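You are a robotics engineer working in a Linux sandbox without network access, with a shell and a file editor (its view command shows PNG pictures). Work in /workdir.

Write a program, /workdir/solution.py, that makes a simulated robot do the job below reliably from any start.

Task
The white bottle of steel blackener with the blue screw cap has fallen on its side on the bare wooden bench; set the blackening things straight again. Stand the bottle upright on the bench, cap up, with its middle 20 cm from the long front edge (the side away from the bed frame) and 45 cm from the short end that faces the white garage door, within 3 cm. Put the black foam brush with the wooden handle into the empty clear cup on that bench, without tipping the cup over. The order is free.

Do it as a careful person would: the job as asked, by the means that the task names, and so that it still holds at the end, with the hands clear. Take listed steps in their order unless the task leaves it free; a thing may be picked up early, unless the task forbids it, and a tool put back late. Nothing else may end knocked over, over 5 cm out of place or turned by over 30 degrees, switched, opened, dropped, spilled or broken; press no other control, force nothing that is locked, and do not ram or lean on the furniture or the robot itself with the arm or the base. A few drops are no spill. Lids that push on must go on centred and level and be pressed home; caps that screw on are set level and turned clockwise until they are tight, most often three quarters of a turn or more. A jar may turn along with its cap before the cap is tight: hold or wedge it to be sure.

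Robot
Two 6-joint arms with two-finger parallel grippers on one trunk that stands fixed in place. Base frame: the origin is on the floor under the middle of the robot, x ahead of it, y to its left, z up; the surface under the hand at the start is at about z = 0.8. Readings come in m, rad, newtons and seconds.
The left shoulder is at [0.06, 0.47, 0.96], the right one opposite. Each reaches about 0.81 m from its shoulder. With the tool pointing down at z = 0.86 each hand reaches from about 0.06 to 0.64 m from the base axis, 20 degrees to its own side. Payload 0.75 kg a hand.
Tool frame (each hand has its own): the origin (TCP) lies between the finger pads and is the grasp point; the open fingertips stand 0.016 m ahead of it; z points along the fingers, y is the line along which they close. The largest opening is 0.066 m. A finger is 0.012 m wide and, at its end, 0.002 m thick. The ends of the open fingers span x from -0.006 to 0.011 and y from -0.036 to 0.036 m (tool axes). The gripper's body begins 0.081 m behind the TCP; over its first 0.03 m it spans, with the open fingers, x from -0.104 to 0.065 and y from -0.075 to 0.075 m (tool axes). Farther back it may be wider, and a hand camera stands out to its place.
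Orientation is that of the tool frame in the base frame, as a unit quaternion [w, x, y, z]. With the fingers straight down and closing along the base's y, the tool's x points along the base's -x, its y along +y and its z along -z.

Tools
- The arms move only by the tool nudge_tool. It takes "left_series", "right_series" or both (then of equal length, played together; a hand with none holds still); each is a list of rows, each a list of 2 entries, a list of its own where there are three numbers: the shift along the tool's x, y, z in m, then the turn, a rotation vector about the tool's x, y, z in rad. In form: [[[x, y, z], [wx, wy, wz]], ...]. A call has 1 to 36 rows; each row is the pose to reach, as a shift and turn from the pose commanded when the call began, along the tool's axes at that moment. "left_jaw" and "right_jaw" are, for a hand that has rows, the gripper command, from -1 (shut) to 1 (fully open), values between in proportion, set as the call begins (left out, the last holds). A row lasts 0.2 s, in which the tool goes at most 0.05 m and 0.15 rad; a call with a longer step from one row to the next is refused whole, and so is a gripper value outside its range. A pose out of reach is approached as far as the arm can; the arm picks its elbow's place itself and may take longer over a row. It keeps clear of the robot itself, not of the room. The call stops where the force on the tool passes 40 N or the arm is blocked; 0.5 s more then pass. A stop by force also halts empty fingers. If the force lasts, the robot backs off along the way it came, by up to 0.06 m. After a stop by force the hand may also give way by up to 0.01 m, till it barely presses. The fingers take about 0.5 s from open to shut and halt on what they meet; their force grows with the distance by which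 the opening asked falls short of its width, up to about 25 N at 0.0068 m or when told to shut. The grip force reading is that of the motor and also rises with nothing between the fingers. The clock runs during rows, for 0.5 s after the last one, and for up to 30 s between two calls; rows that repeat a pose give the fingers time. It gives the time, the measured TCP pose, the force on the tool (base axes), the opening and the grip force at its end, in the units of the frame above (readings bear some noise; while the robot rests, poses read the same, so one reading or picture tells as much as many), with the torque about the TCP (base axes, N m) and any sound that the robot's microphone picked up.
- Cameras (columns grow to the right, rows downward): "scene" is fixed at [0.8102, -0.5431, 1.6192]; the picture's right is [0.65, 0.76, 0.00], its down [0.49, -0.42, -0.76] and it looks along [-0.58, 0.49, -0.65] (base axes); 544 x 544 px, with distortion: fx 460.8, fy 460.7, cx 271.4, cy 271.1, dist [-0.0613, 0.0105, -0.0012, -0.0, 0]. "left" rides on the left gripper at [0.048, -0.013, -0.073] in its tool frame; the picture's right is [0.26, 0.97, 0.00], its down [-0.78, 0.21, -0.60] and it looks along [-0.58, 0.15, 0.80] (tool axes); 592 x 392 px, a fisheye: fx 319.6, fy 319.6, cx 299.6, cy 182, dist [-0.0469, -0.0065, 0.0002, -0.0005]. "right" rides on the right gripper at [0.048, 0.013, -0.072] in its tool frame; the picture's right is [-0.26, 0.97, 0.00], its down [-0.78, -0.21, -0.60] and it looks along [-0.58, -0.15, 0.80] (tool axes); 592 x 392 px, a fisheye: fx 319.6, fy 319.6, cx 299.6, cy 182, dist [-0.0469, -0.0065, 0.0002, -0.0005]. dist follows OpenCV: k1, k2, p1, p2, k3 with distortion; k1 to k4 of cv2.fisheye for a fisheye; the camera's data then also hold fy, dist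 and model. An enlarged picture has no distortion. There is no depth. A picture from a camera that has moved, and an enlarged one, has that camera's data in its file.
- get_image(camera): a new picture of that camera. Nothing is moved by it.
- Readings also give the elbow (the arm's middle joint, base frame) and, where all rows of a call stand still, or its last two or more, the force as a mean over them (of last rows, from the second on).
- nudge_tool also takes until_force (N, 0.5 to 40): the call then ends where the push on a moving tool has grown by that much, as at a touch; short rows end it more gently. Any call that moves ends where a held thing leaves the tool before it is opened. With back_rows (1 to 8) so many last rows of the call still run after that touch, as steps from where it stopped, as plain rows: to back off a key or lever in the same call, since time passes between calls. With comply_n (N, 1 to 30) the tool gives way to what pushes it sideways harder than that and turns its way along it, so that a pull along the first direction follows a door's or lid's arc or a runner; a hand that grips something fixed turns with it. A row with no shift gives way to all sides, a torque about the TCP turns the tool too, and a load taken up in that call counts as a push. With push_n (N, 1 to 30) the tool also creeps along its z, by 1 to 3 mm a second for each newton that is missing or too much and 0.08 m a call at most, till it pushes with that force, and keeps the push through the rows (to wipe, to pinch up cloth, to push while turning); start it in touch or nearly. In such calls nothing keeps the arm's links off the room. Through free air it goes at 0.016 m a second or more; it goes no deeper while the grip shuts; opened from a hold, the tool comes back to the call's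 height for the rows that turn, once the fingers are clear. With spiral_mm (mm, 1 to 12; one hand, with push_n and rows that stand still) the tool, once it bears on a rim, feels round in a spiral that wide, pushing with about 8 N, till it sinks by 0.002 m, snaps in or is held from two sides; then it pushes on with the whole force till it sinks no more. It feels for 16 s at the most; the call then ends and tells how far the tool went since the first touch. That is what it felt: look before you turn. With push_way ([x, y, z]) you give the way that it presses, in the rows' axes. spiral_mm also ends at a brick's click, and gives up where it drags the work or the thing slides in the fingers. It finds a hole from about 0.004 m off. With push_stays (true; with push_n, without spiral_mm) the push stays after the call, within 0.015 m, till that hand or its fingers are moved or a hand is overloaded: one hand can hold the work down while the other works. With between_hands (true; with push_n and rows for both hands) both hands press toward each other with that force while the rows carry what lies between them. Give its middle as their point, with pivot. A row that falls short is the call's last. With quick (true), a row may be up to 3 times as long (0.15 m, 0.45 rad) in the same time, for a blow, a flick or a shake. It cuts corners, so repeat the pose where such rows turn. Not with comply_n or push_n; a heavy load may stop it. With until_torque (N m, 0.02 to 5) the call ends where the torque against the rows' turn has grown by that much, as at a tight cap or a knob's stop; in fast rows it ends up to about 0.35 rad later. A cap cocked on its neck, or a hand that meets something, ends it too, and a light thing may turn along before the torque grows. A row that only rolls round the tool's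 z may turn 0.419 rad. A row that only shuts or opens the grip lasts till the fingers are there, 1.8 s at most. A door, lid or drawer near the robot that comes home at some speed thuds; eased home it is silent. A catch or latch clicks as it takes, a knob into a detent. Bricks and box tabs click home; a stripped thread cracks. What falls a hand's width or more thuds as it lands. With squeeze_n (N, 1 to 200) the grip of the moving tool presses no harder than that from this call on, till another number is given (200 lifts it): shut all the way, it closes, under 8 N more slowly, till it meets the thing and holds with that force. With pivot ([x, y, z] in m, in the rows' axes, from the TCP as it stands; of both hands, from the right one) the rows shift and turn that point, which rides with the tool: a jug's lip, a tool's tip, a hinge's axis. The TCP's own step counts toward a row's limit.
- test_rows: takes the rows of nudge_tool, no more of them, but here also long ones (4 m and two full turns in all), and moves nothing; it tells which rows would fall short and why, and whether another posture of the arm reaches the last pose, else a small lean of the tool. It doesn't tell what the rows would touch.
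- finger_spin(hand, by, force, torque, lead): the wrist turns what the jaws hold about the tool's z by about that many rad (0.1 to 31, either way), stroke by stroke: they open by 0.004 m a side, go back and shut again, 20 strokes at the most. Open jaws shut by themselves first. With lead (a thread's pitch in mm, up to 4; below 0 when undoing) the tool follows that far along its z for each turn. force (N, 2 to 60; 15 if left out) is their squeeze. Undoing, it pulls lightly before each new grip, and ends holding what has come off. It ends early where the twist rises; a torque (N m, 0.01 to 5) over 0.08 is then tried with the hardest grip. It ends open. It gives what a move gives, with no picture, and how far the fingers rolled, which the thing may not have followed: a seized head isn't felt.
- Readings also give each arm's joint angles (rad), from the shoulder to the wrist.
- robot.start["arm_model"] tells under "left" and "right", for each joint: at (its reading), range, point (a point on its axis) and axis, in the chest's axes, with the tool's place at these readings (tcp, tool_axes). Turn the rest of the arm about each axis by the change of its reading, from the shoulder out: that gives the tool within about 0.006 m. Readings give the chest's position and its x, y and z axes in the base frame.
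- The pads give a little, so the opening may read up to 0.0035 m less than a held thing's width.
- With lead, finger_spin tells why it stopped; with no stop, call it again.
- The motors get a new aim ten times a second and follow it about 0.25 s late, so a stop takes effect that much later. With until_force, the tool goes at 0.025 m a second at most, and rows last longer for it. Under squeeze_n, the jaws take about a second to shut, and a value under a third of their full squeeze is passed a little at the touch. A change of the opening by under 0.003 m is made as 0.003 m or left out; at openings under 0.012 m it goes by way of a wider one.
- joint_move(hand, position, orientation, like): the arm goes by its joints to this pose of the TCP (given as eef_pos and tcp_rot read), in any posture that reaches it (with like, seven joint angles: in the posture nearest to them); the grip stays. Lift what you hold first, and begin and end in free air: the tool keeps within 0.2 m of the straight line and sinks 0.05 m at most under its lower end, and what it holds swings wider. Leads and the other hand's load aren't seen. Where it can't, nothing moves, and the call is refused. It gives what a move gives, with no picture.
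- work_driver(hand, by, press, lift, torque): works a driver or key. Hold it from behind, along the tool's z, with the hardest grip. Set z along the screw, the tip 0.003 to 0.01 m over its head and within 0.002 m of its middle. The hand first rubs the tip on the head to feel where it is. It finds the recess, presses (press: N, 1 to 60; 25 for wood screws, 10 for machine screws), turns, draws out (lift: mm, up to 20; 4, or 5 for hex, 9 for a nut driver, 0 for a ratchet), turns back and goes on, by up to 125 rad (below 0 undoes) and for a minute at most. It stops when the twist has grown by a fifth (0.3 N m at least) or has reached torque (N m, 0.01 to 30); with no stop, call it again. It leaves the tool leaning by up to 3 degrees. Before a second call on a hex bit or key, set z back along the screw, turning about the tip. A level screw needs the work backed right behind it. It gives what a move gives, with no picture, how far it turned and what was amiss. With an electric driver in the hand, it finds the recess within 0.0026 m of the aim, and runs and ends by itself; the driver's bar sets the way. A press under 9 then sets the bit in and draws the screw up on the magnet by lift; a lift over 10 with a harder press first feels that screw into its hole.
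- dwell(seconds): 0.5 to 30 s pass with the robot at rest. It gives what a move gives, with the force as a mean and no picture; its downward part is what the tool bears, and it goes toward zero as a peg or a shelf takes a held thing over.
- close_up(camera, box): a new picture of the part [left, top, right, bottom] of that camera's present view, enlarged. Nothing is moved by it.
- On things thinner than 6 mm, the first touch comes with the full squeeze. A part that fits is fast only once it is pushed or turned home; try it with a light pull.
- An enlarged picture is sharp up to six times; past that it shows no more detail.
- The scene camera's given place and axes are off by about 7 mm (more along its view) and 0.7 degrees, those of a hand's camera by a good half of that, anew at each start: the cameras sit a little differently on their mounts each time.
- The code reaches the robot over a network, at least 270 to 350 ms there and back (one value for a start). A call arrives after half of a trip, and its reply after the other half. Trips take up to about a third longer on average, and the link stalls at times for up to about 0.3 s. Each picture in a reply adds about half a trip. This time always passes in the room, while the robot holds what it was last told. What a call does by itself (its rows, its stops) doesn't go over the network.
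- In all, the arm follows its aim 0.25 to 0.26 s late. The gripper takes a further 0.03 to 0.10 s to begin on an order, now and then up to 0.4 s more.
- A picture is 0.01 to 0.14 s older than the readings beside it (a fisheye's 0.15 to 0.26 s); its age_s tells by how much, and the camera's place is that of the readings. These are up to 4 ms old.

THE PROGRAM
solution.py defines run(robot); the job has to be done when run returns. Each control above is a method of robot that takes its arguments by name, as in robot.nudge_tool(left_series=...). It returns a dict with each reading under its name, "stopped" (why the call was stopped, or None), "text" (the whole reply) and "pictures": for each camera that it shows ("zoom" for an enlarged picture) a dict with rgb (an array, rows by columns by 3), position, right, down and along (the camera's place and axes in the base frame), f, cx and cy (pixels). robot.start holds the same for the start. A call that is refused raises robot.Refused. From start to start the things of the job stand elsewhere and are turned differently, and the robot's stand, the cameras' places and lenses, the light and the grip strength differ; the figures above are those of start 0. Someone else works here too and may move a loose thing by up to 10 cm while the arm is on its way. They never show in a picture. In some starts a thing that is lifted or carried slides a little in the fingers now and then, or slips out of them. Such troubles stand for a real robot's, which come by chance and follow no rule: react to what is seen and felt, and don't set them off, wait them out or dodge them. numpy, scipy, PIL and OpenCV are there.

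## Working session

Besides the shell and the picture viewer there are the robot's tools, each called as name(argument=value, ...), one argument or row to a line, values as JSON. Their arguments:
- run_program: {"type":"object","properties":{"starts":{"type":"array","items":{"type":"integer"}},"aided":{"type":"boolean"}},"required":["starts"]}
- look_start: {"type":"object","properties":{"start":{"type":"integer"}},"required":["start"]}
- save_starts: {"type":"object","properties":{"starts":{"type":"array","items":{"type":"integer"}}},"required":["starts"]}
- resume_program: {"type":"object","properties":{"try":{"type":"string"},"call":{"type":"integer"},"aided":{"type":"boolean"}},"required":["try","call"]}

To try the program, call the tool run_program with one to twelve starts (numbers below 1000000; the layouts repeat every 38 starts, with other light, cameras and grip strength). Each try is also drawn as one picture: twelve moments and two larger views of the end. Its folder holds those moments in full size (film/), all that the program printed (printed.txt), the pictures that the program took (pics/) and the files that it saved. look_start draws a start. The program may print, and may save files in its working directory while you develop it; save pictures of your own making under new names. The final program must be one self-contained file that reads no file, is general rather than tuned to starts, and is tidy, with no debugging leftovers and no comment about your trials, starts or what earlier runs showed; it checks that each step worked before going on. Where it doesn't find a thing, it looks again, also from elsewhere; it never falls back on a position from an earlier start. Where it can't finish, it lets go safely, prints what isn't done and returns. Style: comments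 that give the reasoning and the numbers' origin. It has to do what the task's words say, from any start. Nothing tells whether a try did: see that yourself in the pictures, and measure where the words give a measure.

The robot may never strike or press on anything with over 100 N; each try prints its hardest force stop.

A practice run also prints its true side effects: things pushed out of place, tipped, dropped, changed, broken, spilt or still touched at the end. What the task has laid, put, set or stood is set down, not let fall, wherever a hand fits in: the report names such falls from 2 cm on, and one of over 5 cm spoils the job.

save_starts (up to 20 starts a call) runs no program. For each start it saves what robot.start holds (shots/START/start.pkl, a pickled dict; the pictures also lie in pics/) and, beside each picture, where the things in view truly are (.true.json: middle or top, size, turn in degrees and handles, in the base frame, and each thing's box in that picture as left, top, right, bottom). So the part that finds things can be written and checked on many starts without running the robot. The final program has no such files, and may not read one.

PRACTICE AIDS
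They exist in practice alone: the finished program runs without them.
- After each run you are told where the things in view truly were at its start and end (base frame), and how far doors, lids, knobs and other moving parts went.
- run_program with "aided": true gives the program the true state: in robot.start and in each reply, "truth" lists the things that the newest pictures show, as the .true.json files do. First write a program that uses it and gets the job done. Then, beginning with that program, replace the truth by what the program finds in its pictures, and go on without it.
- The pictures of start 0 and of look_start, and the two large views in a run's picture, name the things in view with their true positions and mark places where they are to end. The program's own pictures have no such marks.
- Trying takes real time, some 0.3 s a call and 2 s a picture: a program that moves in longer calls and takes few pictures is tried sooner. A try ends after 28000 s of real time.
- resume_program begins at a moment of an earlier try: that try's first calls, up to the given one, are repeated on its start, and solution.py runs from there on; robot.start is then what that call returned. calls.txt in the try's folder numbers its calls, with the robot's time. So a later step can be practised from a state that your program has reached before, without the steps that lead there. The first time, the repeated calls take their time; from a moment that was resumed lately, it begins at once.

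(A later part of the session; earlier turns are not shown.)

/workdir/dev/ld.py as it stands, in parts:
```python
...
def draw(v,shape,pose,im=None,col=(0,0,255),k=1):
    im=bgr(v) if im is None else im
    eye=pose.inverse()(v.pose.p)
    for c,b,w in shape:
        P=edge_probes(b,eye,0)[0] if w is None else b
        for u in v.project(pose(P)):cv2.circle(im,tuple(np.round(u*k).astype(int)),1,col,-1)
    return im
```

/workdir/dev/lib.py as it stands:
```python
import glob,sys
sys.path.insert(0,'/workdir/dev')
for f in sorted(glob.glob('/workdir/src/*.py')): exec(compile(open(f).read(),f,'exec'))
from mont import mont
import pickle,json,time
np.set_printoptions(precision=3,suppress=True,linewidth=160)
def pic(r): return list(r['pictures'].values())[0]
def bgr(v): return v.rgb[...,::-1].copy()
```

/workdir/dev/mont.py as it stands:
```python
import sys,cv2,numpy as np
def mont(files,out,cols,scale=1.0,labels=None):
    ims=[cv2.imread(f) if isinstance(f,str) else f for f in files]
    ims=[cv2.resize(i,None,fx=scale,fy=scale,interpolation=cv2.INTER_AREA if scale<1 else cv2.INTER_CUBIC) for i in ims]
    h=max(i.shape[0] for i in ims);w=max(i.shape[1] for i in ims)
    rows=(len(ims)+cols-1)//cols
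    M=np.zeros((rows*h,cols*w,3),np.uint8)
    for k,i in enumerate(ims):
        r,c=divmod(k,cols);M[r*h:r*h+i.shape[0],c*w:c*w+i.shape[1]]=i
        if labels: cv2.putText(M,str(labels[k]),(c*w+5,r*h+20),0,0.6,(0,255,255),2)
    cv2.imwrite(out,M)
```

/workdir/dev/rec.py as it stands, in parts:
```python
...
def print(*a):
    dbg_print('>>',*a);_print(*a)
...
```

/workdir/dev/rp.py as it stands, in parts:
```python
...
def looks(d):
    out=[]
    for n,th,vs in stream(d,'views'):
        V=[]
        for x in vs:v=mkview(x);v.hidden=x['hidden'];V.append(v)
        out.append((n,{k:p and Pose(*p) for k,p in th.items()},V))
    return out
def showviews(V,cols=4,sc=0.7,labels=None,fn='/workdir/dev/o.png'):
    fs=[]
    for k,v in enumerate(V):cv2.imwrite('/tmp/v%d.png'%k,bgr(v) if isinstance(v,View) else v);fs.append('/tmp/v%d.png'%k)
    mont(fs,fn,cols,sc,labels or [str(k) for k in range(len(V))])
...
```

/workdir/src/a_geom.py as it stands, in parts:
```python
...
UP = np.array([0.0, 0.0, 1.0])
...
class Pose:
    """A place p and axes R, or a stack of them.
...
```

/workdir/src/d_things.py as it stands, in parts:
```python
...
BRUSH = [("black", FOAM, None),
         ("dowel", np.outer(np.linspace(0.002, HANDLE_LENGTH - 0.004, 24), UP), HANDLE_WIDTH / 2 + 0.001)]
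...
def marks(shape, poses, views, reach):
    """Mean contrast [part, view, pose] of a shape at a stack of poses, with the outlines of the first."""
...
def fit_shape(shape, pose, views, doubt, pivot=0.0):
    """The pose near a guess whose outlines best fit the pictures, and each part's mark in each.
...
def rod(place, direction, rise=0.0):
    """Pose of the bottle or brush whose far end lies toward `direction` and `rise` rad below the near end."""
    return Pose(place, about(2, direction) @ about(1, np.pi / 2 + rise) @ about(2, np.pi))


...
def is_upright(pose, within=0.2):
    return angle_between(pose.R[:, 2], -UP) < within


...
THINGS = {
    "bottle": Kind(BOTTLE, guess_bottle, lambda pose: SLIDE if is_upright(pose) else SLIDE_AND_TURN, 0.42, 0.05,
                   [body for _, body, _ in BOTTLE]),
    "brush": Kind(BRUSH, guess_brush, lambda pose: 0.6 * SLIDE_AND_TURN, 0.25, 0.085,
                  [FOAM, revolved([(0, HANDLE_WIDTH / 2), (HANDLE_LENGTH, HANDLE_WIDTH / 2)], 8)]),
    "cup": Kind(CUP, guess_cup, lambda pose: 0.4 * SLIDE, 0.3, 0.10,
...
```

```bash
cd /workdir && cat src/c_arm.py; cat dev/rp.py dev/rec.py dev/build.sh dev/log.sh dev/sum.py
```

```text
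# --------------------------------------------------------------------- arms

OPEN = 0.066                       # widest opening of the fingers, m
# Angles used here: azimuth, lean of the upper arm, elbow, forearm roll, wrist bend, wrist twist.
# The limits lie inside the joints' ranges, and keep the elbow and wrist off their straight
# (singular) postures, where the robot could pick another posture than the planned one.
LOW = np.array([-1.9, -0.85, 0.35, -2.0, 0.30, -2.92])
HIGH = np.array([1.9, 1.25, 2.60, 2.0, 2.12, 2.92])
# Corner of a fingertip that is nearest the hand's camera, in tool axes (text and pictures).
TIP_CORNER = np.array([0.0084, OPEN / 2, 0.0155])
# Balls round a finger (how far outside its pad, z, radius) and round the hand (x, y, z, radius).
FINGER_BALLS = [(0.002, 0.010, 0.007), (0.007, -0.010, 0.011), (0.013, -0.036, 0.017), (0.020, -0.066, 0.023)]
HAND_BALLS = [(0, -0.05, -0.105, 0.03), (0, 0, -0.105, 0.03), (0, 0.05, -0.105, 0.03), (0, 0, -0.15, 0.042),
              (-0.082, 0, -0.105, 0.032), (-0.045, 0, -0.125, 0.028)]
# A joint comes to rest this far (rad) short of its aim; a little under what the readings show.
FRICTION = np.array([0.002, 0.012, 0.006, 0.002, 0.004, 0.002])
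FAST, STEADY, SLOW = 0.04, 0.02, 0.01                 # m per row of 0.2 s


class Setback(Exception):
    """A step did not work out."""


def between(a, b, step=0.04):
    """Straight way from angles a to angles b, without a."""
    n = int(np.abs(b - a).max() / step) + 1
    return a + (b - a) * (np.arange(1, n + 1) / n)[:, None]


class Arm:
    """One arm. Its `q` and `tool` are the real ones: the readings corrected by the calibration."""

    def __init__(self, robot, side):
        self.robot, self.side, self.sign = robot, side, 1 if side == "left" else -1
        model, chest = robot.start["arm_model"][side], np.array(robot.start["chest position"])
        shoulder, elbow, wrist = (chest + model["point"][k] for k in (1, 3, 5))
        self.shoulder = shoulder
        self.links = np.linalg.norm(np.diff([shoulder, elbow, wrist, chest + model["tcp"]], axis=0), axis=1)
        self.offsets = np.zeros(6)                    # real minus read angles
        self.to_tool = Pose((0, 0, 0))                # real tool in the frame at the chain's end
        self.fixes = []                               # (read angles, camera's pose by the grain, its spread)
        self.fingers = None                           # pixels of its camera that the open fingers cover
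        self.hold = None                              # the tool's pose in the frame of the thing it grips
        self.sag = np.zeros(6)                        # read minus commanded angles, friction apart
        self.sides = np.zeros(6)                      # the way each joint last went
        self.note(robot.start)
        self.command = self.read
        self.to_camera = self.stated_mount = self.read.inverse() @ View(robot.start["pictures"][side]).given

    def note(self, reply):
        w, x, y, z = reply[self.side + "_tcp_rot"]
        self.read = Pose(reply[self.side + "_eef_pos"], Rotation.from_quat([x, y, z, w]).as_matrix())
        self.gap, self.force = reply[self.side + "_finger_gap"], reply[self.side + "_contact_force"]

    def chain(self, q):
        """Poses of the chain's end, and places of the elbow and wrist, for any stack of angles."""
        base = about(2, q[..., 0])
        fore = base @ about(1, q[..., 1] + q[..., 2])
        R = fore @ about(2, q[..., 3]) @ about(1, q[..., 4]) @ about(2, q[..., 5])
        elbow = self.shoulder + self.links[0] * (base @ about(1, q[..., 1]))[..., 2]
        wrist = elbow + self.links[1] * fore[..., 2]
        return Pose(wrist + self.links[2] * R[..., 2], R), elbow, wrist

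    def solve(self, end):
        """Angles for poses of the chain's end; the elbow's is 0 where they are out of reach."""
        upper, fore, last = self.links
        w = end.p - last * end.R[..., 2] - self.shoulder
        out = np.hypot(w[..., 0], w[..., 1])
        elbow = np.arccos(np.clip((out ** 2 + w[..., 2] ** 2 - upper ** 2 - fore ** 2) / (2 * upper * fore), -1, 1))
        azimuth = np.arctan2(w[..., 1], w[..., 0])
        lean = np.arctan2(out, w[..., 2]) - np.arctan2(fore * np.sin(elbow), upper + fore * np.cos(elbow))
        M = np.swapaxes(about(2, azimuth) @ about(1, lean + elbow), -1, -2) @ end.R
        return np.stack([azimuth, lean, elbow, np.arctan2(M[..., 1, 2], M[..., 0, 2]),
                         np.arccos(np.clip(M[..., 2, 2], -1, 1)), np.arctan2(M[..., 2, 1], -M[..., 2, 0])], -1)

    def angles(self, tools):
        return self.solve(tools @ self.to_tool.inverse())

    def tool_at(self, q):
        return self.chain(q)[0] @ self.to_tool

    def camera_at(self, q):
        return self.chain(q)[0] @ self.to_camera

    @property
    def q(self):
        return self.solve(self.read) + self.offsets

    @property
    def tool(self):
        return self.tool_at(self.q)

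    @property
    def load(self):
        """Pose of the gripped thing."""
        return self.tool @ self.hold.inverse()

    def balls(self, q, gap):
        """Centres (..., n, 3) and radii of balls that cover the hand and the forearm; fingertips first."""
        end, elbow, wrist = self.chain(q)
        fingers = [(0.003, side * (gap / 2 + y), z, r) for y, z, r in FINGER_BALLS for side in (-1, 1)]
        hand = np.array(fingers + HAND_BALLS + [(0.054, -self.sign * 0.013, -0.081, 0.018)])
        fore = wrist[..., None, :] + (elbow - wrist)[..., None, :] * np.linspace(0, 1, 6)[:, None]
        return np.concatenate([(end @ self.to_tool)(hand[:, :3]), fore], -2), np.r_[hand[:, 3], [0.042] * 6]

    def hidden_in(self, view):
        """Pixels of the hand's camera that the fingers cover at their present opening."""
        own = view.placed(self.to_camera)
        rays = own.lens_rays(view.pixels()) @ own.pose.R.T
        # The fingers' faces toward the camera lie about in one plane, and slide along it.
        points = own.pose.p + rays * (TIP_CORNER[0] - own.pose.p[0]) / np.minimum(rays[..., :1], -1e-3)
        points[..., 1] += np.sign(points[..., 1]) * (OPEN - self.gap) / 2
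        return self.fingers | (sample(self.fingers.astype(np.float32), own.project(points)) > 0.5)

    def rows_to(self, way, pace):
        """Commanded poses along a way of real angles, at `pace` m and about three times as many rad a row.

        Each joint is aimed past its goal by its friction, on the side that it is going.
        """
        aims, last = [self.solve(self.command)], self.q
        for q in way:
            goes = np.abs(q - last) > 0.002           # less is the readings' noise
            self.sides, last = np.where(goes, np.sign(q - last), self.sides), np.where(goes, q, last)
            aims.append(q - self.offsets - self.sag + FRICTION * self.sides)
        aims = np.array(aims)
        ends = self.chain(aims)[0]
        turns = np.arccos(np.clip((np.einsum("nij,nij->n", ends.R[1:], ends.R[:-1]) - 1) / 2, -1, 1))
        steps = np.max([np.linalg.norm(np.diff(ends.p, axis=0), axis=1) / pace, turns / min(0.13, 3 * pace + 0.03),
                        np.abs(np.diff(aims, axis=0)).max(1) / 0.16], axis=0)
        clock = np.r_[0, np.cumsum(steps + 1e-6)]
        n = int(np.ceil(clock[-1] * 1.05))
        times = np.arange(1, n + 1) / n * clock[-1]
        return self.chain(np.stack([np.interp(times, clock, a) for a in aims.T], -1))[0]

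    def follow(self, way, pace, touching=False, **options):
        play({self: self.rows_to(way, pace)}, touching, **options)

    def settle(self, q, within, tries=3):
        """Creep on till the readings put the tool at these angles."""
        for _ in range(tries):
            miss = self.tool.minus(self.tool_at(q))
            if np.linalg.norm(miss[:3]) < within and np.linalg.norm(miss[3:]) < 8 * within:
                return
            self.follow([q], SLOW)

    def jaw(self, gap):
        return {self.side + "_jaw": float(2 * gap / OPEN - 1)}

    def grip(self, gap):
        """Open or shut the fingers on the spot."""
        play({self: self.command.shifted(np.zeros((3, 3)))}, True, **self.jaw(gap))


def play(moves, touching=False, **options):
    """Run {arm: stack of commanded poses} together; a stop by the robot raises Setback."""
    length = max(len(poses.p) for poses in moves.values()) + 1          # the extra row lets the arm catch up
    for first in range(0, length, 36):
        call, ends = dict(options), {}
        for arm, poses in moves.items():
            part = poses[np.minimum(np.arange(first, min(first + 36, length)), len(poses.p) - 1)]
            steps = arm.command.inverse() @ part
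            call[arm.side + "_series"] = np.stack([steps.p, turn_vector(steps.R)], 1).tolist()
            ends[arm] = part[-1]
        reply = arm.robot.nudge_tool(**call)
        for arm, end in ends.items():
            arm.note(reply)
            arm.command = arm.read if reply["stopped"] else end         # a stop resets the robot's aim
        if reply["stopped"]:
            raise Setback("the robot stopped: %s" % reply["stopped"])
    for arm in () if touching else moves:             # a touch would pass for sag
        arm.sag = np.clip(arm.solve(arm.read) - arm.solve(arm.command) + FRICTION * arm.sides, -0.05, 0.05)


def picture(robot, camera, box=None):
    if box is None:
        return View(robot.get_image(camera=camera)["pictures"][camera])
    return View(robot.close_up(camera=camera, box=[int(b) for b in box])["pictures"]["zoom"])


def calibrate(arms, free_map):
    """Fit each arm's joint offsets and camera mount to its registered pictures.

    With free_map the map may also slide, turn and scale on the bench; the returned function
    carries a pose of the old map into the new one.
    """
    middle = np.array([0.4, 0.0, BENCH_Z])
    # Wrist joints bear most of the 2 to 6 degrees; the mount is off by about 4 mm and 0.4 degrees.
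    doubt = np.r_[[0.015] * 3, [0.05] * 3, [0.004] * 3, [0.007] * 3]
    map_doubt = np.array([0.02, 0.02, 0.02, 0.01]) * (1 if free_map else 0)

    def carried(x):
        dx, dy, yaw, scale = x[:4] * map_doubt
        Q = turn(UP * yaw)
        return lambda pose: Pose(middle + (dx, dy, 0) + (1 + scale) * (pose.p - middle) @ Q.T, Q @ pose.R)

    def residuals(x):
        out, carry = [x], carried(x)
        for arm, own in zip(arms, x[4:].reshape(-1, 12) * doubt):
            reads, poses, spreads = zip(*arm.fixes)
            seen = carry(Pose([pose.p for pose in poses], [pose.R for pose in poses]))
            miss = (arm.chain(np.array(reads) + own[:6])[0] @ arm.stated_mount.nudged(own[6:])).minus(seen)
            # The model follows the registered poses to about 1 mm and 0.15 degrees.
            usual = np.outer(np.hypot(spreads, 0.001), [1, 1, 1, 2.5, 2.5, 2.5])
            out.append(softened(miss / usual / 2.5) * 2.5)
        return np.concatenate(out)

    x = least_squares(residuals, np.zeros(4 + 12 * len(arms)), max_nfev=30).x
    carry = carried(x)
    for arm, own in zip(arms, x[4:].reshape(-1, 12) * doubt):
        arm.offsets, arm.to_camera = own[:6], arm.stated_mount.nudged(own[6:])
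        arm.fixes = [(read, carry(pose), spread) for read, pose, spread in arm.fixes]
    return carry


def find_fingers(arm, views):
    """Note which pixels the open fingers hide, and place the real tool by their tips' corners."""
    # The fingers are dark in every picture, while each spot behind them is bright in some.
    light = np.max([blur(v.rgb.astype(np.float32).mean(2), 0.7) for v in views], axis=0)
    own = views[0].placed(arm.to_camera)
    corners, found = np.array([TIP_CORNER * (1, side, 1) for side in (-1, 1)]), []
    arm.fingers = grow(light < 0.4 * np.percentile(light, 70), 4)
    for corner in corners:
        u, v = np.round(own.project(corner)).astype(int) - 35
        crop = cv2.resize(light[v:v + 71, u:u + 71], None, fx=4, fy=4, interpolation=cv2.INTER_CUBIC)
        parts = ndimage.label(crop <= np.percentile(crop, [3, 50]) @ (0.6, 0.4))[0]
        rows, columns = np.nonzero(parts == np.bincount(parts[parts > 0]).argmax())
        k = np.argmax(-np.sign(corner[1]) * 0.5 * columns - 0.85 * rows)     # farthest up and inward
        found.append((u + (columns[k] - 1.5) / 4, v + (rows[k] - 1.5) / 4))
    fit = least_squares(lambda d: np.r_[(own.project(corners + d) - found).ravel(), d / 0.004], np.zeros(3))
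    if np.abs(fit.fun[:4]).max() < 3 and np.linalg.norm(fit.x) < 0.009:
        arm.to_tool = Pose(fit.x)
exec(open('/workdir/dev/ld.py').read())
import os
def stream(d,name):
    if os.path.exists(d+'/'+name+'.pkl'):yield from pickle.load(open(d+'/'+name+'.pkl','rb'));return
    f=open(d+'/'+name+'.stream','rb')
    while True:
        try:yield pickle.load(f)
        except (EOFError,pickle.UnpicklingError):return
class Replay:
    class Refused(Exception):pass
    def __init__(s,d):
        s.L=list(stream(d,'log'));s.start=s.L[0][2];s.i=0
    def __getattr__(s,name):
        def f(**k):
            s.i+=1;n,kk,r=s.L[s.i];assert n==name,(s.i,n,name);return r
        return f
def surveyed(d):
    import os
    r=Replay(d);P=Workplace(r);P.survey();return P,r
def show_field(P,fn='/workdir/dev/o.png',extra=()):
    H=(P.field<0).sum(2);im=cv2.applyColorMap(np.uint8(np.clip(H*9,0,255)),cv2.COLORMAP_JET);im[H==0]=(255,255,255)
    im=cv2.resize(im,None,fx=8,fy=8,interpolation=cv2.INTER_NEAREST)
    px=lambda p:tuple(np.round(((p-GRID_ORIGIN)[1::-1]/VOXEL+0.5)*8).astype(int))
    for n,pose in P.things.items():
        if pose:
            for b in THINGS[n].bodies:cv2.polylines(im,[cv2.convexHull(np.array([px(p) for p in pose(b)]))],True,(0,0,0),1)
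    cv2.circle(im,px(P.goal),28,(0,160,0),1)
    cv2.imwrite(fn,im[200:800,150:1350][::-1,::-1])
def looks(d):
    out=[]
    for n,th,vs in stream(d,'views'):
        V=[]
        for x in vs:v=mkview(x);v.hidden=x['hidden'];V.append(v)
        out.append((n,{k:p and Pose(*p) for k,p in th.items()},V))
    return out
def showviews(V,cols=4,sc=0.7,labels=None,fn='/workdir/dev/o.png'):
    fs=[]
    for k,v in enumerate(V):cv2.imwrite('/tmp/v%d.png'%k,bgr(v) if isinstance(v,View) else v);fs.append('/tmp/v%d.png'%k)
    mont(fs,fn,cols,sc,labels or [str(k) for k in range(len(V))])
def survey_views(d):
    import os
    fn=d+'/sv.pkl'
    if not os.path.exists(fn):
        got=[];loc=Workplace.locate
        class Done(Exception):pass
        def grab(self,name,views):got.append([self.scene]+views);raise Done
        Workplace.locate=grab
        try:surveyed(d)
        except Done:pass
        Workplace.locate=loc
        pickle.dump([dict(rgb=v.rgb,f=v.f,c=v.c,k=v.k,fisheye=v.fisheye,pose=(v.pose.p,v.pose.R),given=(v.given.p,v.given.R),hidden=v.hidden) for v in got[0]],open(fn,'wb'))
    V=[]
    for x in pickle.load(open(fn,'rb')):v=mkview(x);v.hidden=x['hidden'];V.append(v)
    return V

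# ---- development only
import pickle as _pk, resource as _rs
_R=None;_F=open('dbg.txt','w');_print=print;_L=open('log.stream','wb');_V=open('views.stream','wb')
def dbg_print(*a):
    _print('[%d]'%(_R.n if _R else 0),*a,file=_F,flush=True)
def print(*a):
    dbg_print('>>',*a);_print(*a)
class _Rec:
    def __init__(s,robot):
        s.r=robot;s.start=robot.start;s.Refused=robot.Refused;s.n=0;s.last={};s.truth=None;_pk.dump(('start',{},robot.start),_L)
    def __getattr__(s,name):
        def f(**k):
            try: r=getattr(s.r,name)(**k)
            except s.Refused as e:
                print('REFUSED',name,e);raise
            s.n+=1
            _pk.dump((name,k,dict(r,pictures={}) if name=='nudge_tool' else r),_L);_L.flush()
            if r.get('stopped'):dbg_print('STOP',r['stopped'])
            for t in r.get('truth') or []:
                v=(t.get('centre'),t.get('yaw'),t.get('tilt'))
                o=s.last.get(t['name'])
                if t['name'] in('blackener bottle','foam brush','mixing cup') and (o is None or np.abs(np.array(v[0])-o[0]).max()>0.0015):
                    dbg_print('      TRUE',t['name'],*v);s.last[t['name']]=v
            return r
        return f
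_run=run
def run(robot):
    global _R
    _R=_Rec(robot)
    try:_run(_R)
    finally:dbg_print('maxrss MB',_rs.getrusage(0).ru_maxrss//1024,'cpu',_rs.getrusage(0).ru_utime)
_look=Workplace.look
def _look2(self,target,radius,arms):
    vs=_look(self,target,radius,arms)
    th={n:(p and (p.p,p.R)) for n,p in self.things.items()}
    for a in self.arms:
        th[a.side]=(a.tool.p,a.tool.R)
        if a.hold:th['load']=(a.load.p,a.load.R)
    _pk.dump((_R.n,th,[dict(rgb=v.rgb,f=v.f,c=v.c,k=v.k,fisheye=v.fisheye,pose=(v.pose.p,v.pose.R),given=(v.given.p,v.given.R),hidden=v.hidden) for v in vs]),_V);_V.flush()
    return vs
Workplace.look=_look2
cd /workdir; { cat src/?_*.py | sed -E '/#DBG/s/print\(/dbg_print(/'; echo 'np.set_printoptions(precision=3,suppress=True,linewidth=200)'; cat dev/rec.py; } > solution.py; python -m pyflakes solution.py 2>/dev/null || python -c "compile(open('solution.py').read(),'s','exec')"
grep -v -E " fix |TRUE (hammer|steel|levell|bottle cap|bare|comb|dead|sand|wax|tin|lid)" /workdir/runs/$1/dbg.txt | awk -F'[][]' -v a=${2:-0} -v b=${3:-9999} '$2>=a && $2<=b' | sed 's/array//g' | cut -c1-190
import sys,re,glob,pickle,numpy as np
for d in sorted(sum([glob.glob('/workdir/runs/%s_start*'%a) for a in sys.argv[1:]],[]),key=lambda d:(d.split('/')[-1][:3],int(d.split('start')[1]))):
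    T=open(d+'/dbg.txt').read().split('\n');out=[]
    for l in T:
        n=l.split(']')[0][1:]
        if 'before settling' in l:
            x=re.findall(r'-?\d+\.\d*',l.split('settling')[1]);out.append('%s@%s(%s,%s,%s F%s)'%(l.split('settling ')[1][:2],n,x[0],x[1],x[2],x[-1]))
        elif 'in hand' in l:
            x=re.findall(r'-?\d+\.\d*',l.split('sure')[1]);v=np.array(x[1:7],float);out.append('h%s/%dmm/%ddeg'%(x[0],np.linalg.norm(v[:3]),np.linalg.norm(v[3:])*0.0573))
        elif '>> Setback' in l:out.append('!%s:%s'%(n,'SLIP' if 'left the tool' in l else l.split('Setback: ')[1][:40]))
        elif 'in the cup sure' in l and float(l.split()[-1])>0.08:out.append('in'+l.split()[-1])
        elif '>> Not' in l:out.append('NOTDONE')
    print(d.split('/')[-1],' '.join(out))
```

```bash
cd /workdir && cat dev/ld.py && sh dev/log.sh 017_start27 85 135
```

```text
exec(open('/workdir/dev/lib.py').read())
def mkview(d):
    v=View.__new__(View);v.__dict__.update(d);v.pose=Pose(*d['pose']);v.given=Pose(*d['given']);v.maps={};v.hidden=None;return v
def loadcal(d):
    c=pickle.load(open(d+'/cal.pkl','rb'))
    return [mkview(x) for x in c['scene']],{s:[mkview(x) for x in c['hand'][s]] for s in c['hand']},c['truth']
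DIRS=['runs/010_start%d'%i for i in range(12)]+['runs/008_start23']
class R: pass
def loadarms(d):
    c=pickle.load(open(d+'/cal.pkl','rb'));r=R();r.start=pickle.load(open(d+'/log.pkl','rb'))[0][2]
    out={}
    for s,x in c['arms'].items():
        a=Arm(r,s);a.offsets=x['offsets'];a.to_camera=Pose(*x['cam']);a.fixes=list(zip(x['q'],[mkview(v) for v in c['hand'][s]]));out[s]=a
    return out

def loadviews(d):
    sc,h,tr=loadcal(d);A=loadarms(d);views=list(sc[1:])
    for a in A.values():
        vs=[v for q,v in a.fixes];find_fingers(a,vs)
        for v in vs:v.hidden=a.fingers
        views+=vs
    return views,A,tr,sc
def draw(v,shape,pose,im=None,col=(0,0,255),k=1):
    im=bgr(v) if im is None else im
    eye=pose.inverse()(v.pose.p)
    for c,b,w in shape:
        P=edge_probes(b,eye,0)[0] if w is None else b
        for u in v.project(pose(P)):cv2.circle(im,tuple(np.round(u*k).astype(int)),1,col,-1)
    return im
[91]    cup sure 0.21 (([ 0.607, -0.151,  0.8  ]), ([0., 0., 1.]))
[91]    brush sure 0.92 (([0.435, 0.069, 0.808]), ([-0.51, -0.86,  0.  ]))
[91]    plan brush 2.70 SHIFT right -15.0 0.08 0.03 [ 0.373 -0.051] [-0. -1.]
[95]    brush sure 0.92 (([0.434, 0.068, 0.808]), ([-0.51, -0.86,  0.  ]))
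[95]    plan brush 2.10 SHIFT right -15.0 0.08 0.03 [ 0.373 -0.051] [-0. -1.]
[98]    brush sure 0.53 (([0.434, 0.068, 0.808]), ([-0.51, -0.86,  0.  ]))
[98]    plan brush 2.10 SHIFT right -15.0 0.08 0.03 [ 0.373 -0.051] [-0. -1.]
[102]    brush sure 0.47 (([0.434, 0.068, 0.808]), ([-0.51, -0.86,  0.  ]))
[105]    brush sure 0.29 (([ 0.489, -0.172,  0.808]), ([-0.01,  1.  ,  0.  ]))
[105] >> Setback: the brush has been moved
[114]    cup sure 0.58 (([ 0.509, -0.239,  0.8  ]), ([0., 0., 1.]))
[114]    in the cup sure 0.01
[114]    brush sure 0.89 (([0.433, 0.068, 0.808]), ([-0.5 , -0.86,  0.  ]))
[114]    plan brush 2.70 SHIFT right -15.0 0.08 0.03 [ 0.373 -0.051] [-0. -1.]
[118]    brush sure 0.96 (([0.434, 0.068, 0.808]), ([-0.51, -0.86,  0.  ]))
[118]    plan brush 2.10 SHIFT right -15.0 0.08 0.03 [ 0.373 -0.051] [-0. -1.]
[121]    brush sure 0.51 (([0.434, 0.068, 0.808]), ([-0.51, -0.86,  0.  ]))
[121]    plan brush 2.10 SHIFT right -15.0 0.08 0.03 [ 0.373 -0.051] [-0. -1.]
[125]    brush sure 0.50 (([0.434, 0.068, 0.808]), ([-0.5 , -0.86,  0.  ]))
[128]    brush sure 0.28 (([ 0.489, -0.171,  0.808]), ([-0.01,  1.  ,  0.  ]))
[128] >> Setback: the brush has been moved
```

```bash
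cd /workdir && cat > /tmp/a.py <<'E'
exec(open('/workdir/dev/rp.py').read())
L=looks('runs/017_start27')
for n,th,V in L:
    if n in(102,105):
        b=th['brush'];ims=[]
        f=rod(np.array([0.489,-0.172,0.808]),np.pi/2)
        for v in V:
            im=draw(v,BRUSH,b,col=(0,255,0));ims.append(draw(v,BRUSH,f,im))
        print(n,marks(BRUSH,b[None],V,0.003)[...,0].round(2),marks(BRUSH,f[None],V,0.003)[...,0].round(2))
        if n==105:showviews(ims,3,1.0)
E
python /tmp/a.py
```

```text
102 [[0.55 0.39]
 [0.92 0.88]] [[ 0.5   0.14]
 [ 0.35 -0.04]]
105 [[0.34 0.36]
 [0.88 0.71]] [[ 0.47  0.05]
 [ 0.34 -0.03]]
```

View /workdir/dev/o.png

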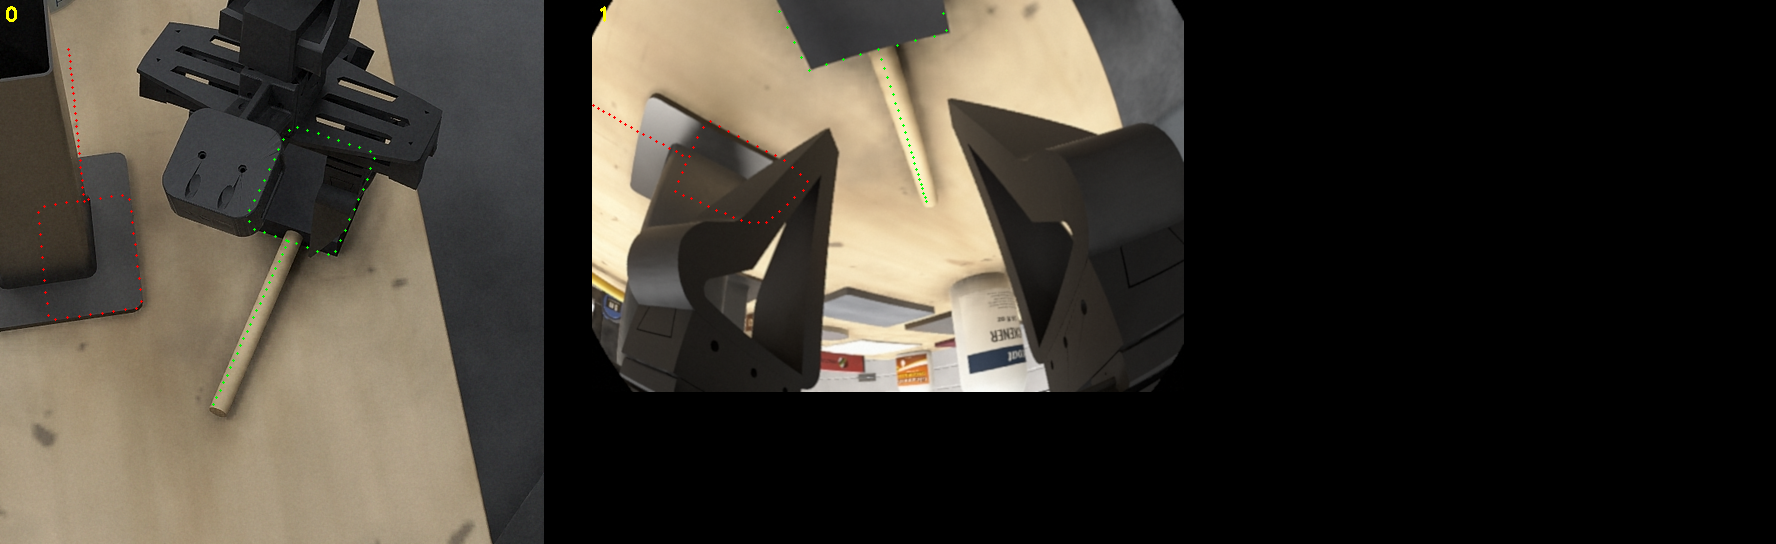

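```bash
cd /workdir && cat dev/lib.py | head -30; ls runs; du -sh runs; cat > dev/t_rival.py <<'E'
exec(open('/workdir/dev/rp.py').read())
import glob,re,sys
def parts(got):
    best=-np.sort(-got,axis=1)[:,:2]
    return best@((0.6,0.4) if best.shape[1]==2 else (1,))
out=[]
K=THINGS['brush']
for d in sorted(glob.glob('runs/%s_start*'%sys.argv[1])):
    T=open(d+'/dbg.txt').read().split('\n')
    tr=[(int(l.split(']')[0][1:]),np.array(eval(re.search(r'\[[^\]]*,[^\]]*\]',l).group(0)))) for l in T if 'TRUE foam brush' in l]
    said={int(l.split(']')[0][1:]) for l in T if re.search(r'\] +brush sure',l)}
    for n,th,V in looks(d):
        b=th['brush']
        if n not in said or b is None or is_upright(b,0.8):continue
        t=[p for k,p in tr if k<=n][-1]
        moved=np.linalg.norm((b(0.0875*UP)-t)[:2])
        fits=[fit_shape(K.shape,g,V,K.doubt(g),K.middle) for g in K.guesses(V)+[b]]
        rec=dict(d=d,n=n,moved=moved,nv=len(V),fits=[(np.linalg.norm((p(0.0875*UP)-t)[:2]),np.linalg.norm(p.p-b.p),parts(g),g.max()) for p,g in fits])
        rec['along']=[(s,)+(lambda p,g:(np.linalg.norm(p.p-b.p),parts(g),g.max()))(*fit_shape(K.shape,b@Pose(s*UP),V,K.doubt(b),K.middle)) for s in(-0.05,0.05)]
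        out.append(rec)
pickle.dump(out,open('/tmp/rival%s.pkl'%sys.argv[1],'wb'))
E
(time python dev/t_rival.py 015; python dev/t_rival.py 017) > /tmp/r1.txt 2>&1 & python dev/t_rival.py 016; wait; cat /tmp/r1.txt
```

```text
import glob,sys
sys.path.insert(0,'/workdir/dev')
for f in sorted(glob.glob('/workdir/src/*.py')): exec(compile(open(f).read(),f,'exec'))
from mont import mont
import pickle,json,time
np.set_printoptions(precision=3,suppress=True,linewidth=160)
def pic(r): return list(r['pictures'].values())[0]
def bgr(v): return v.rgb[...,::-1].copy()
002_start1
004_start0
005_start6
006_start6
007_start0
007_start14
007_start20
007_start6
008_start23
009_start23
010_start0
010_start1
010_start10
010_start11
010_start2
010_start3
010_start4
010_start5
010_start6
010_start7
010_start8
010_start9
011_start0
012_start0
012_start1
012_start2
013_start2
013_start3
013_start4
013_start5
013_start6
013_start7
014_start10
014_start11
014_start12
014_start13
014_start3
014_start7
014_start8
014_start9
015_start13
015_start16
015_start17
015_start18
015_start7
015_start9
016_start18
016_start19
016_start20
016_start21
016_start22
016_start24
017_start23
017_start25
017_start26
017_start27
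017_start28
017_start29
6.8G	runs

real	1m32.405s
user	1m28.599s
sys	0m1.738s
```

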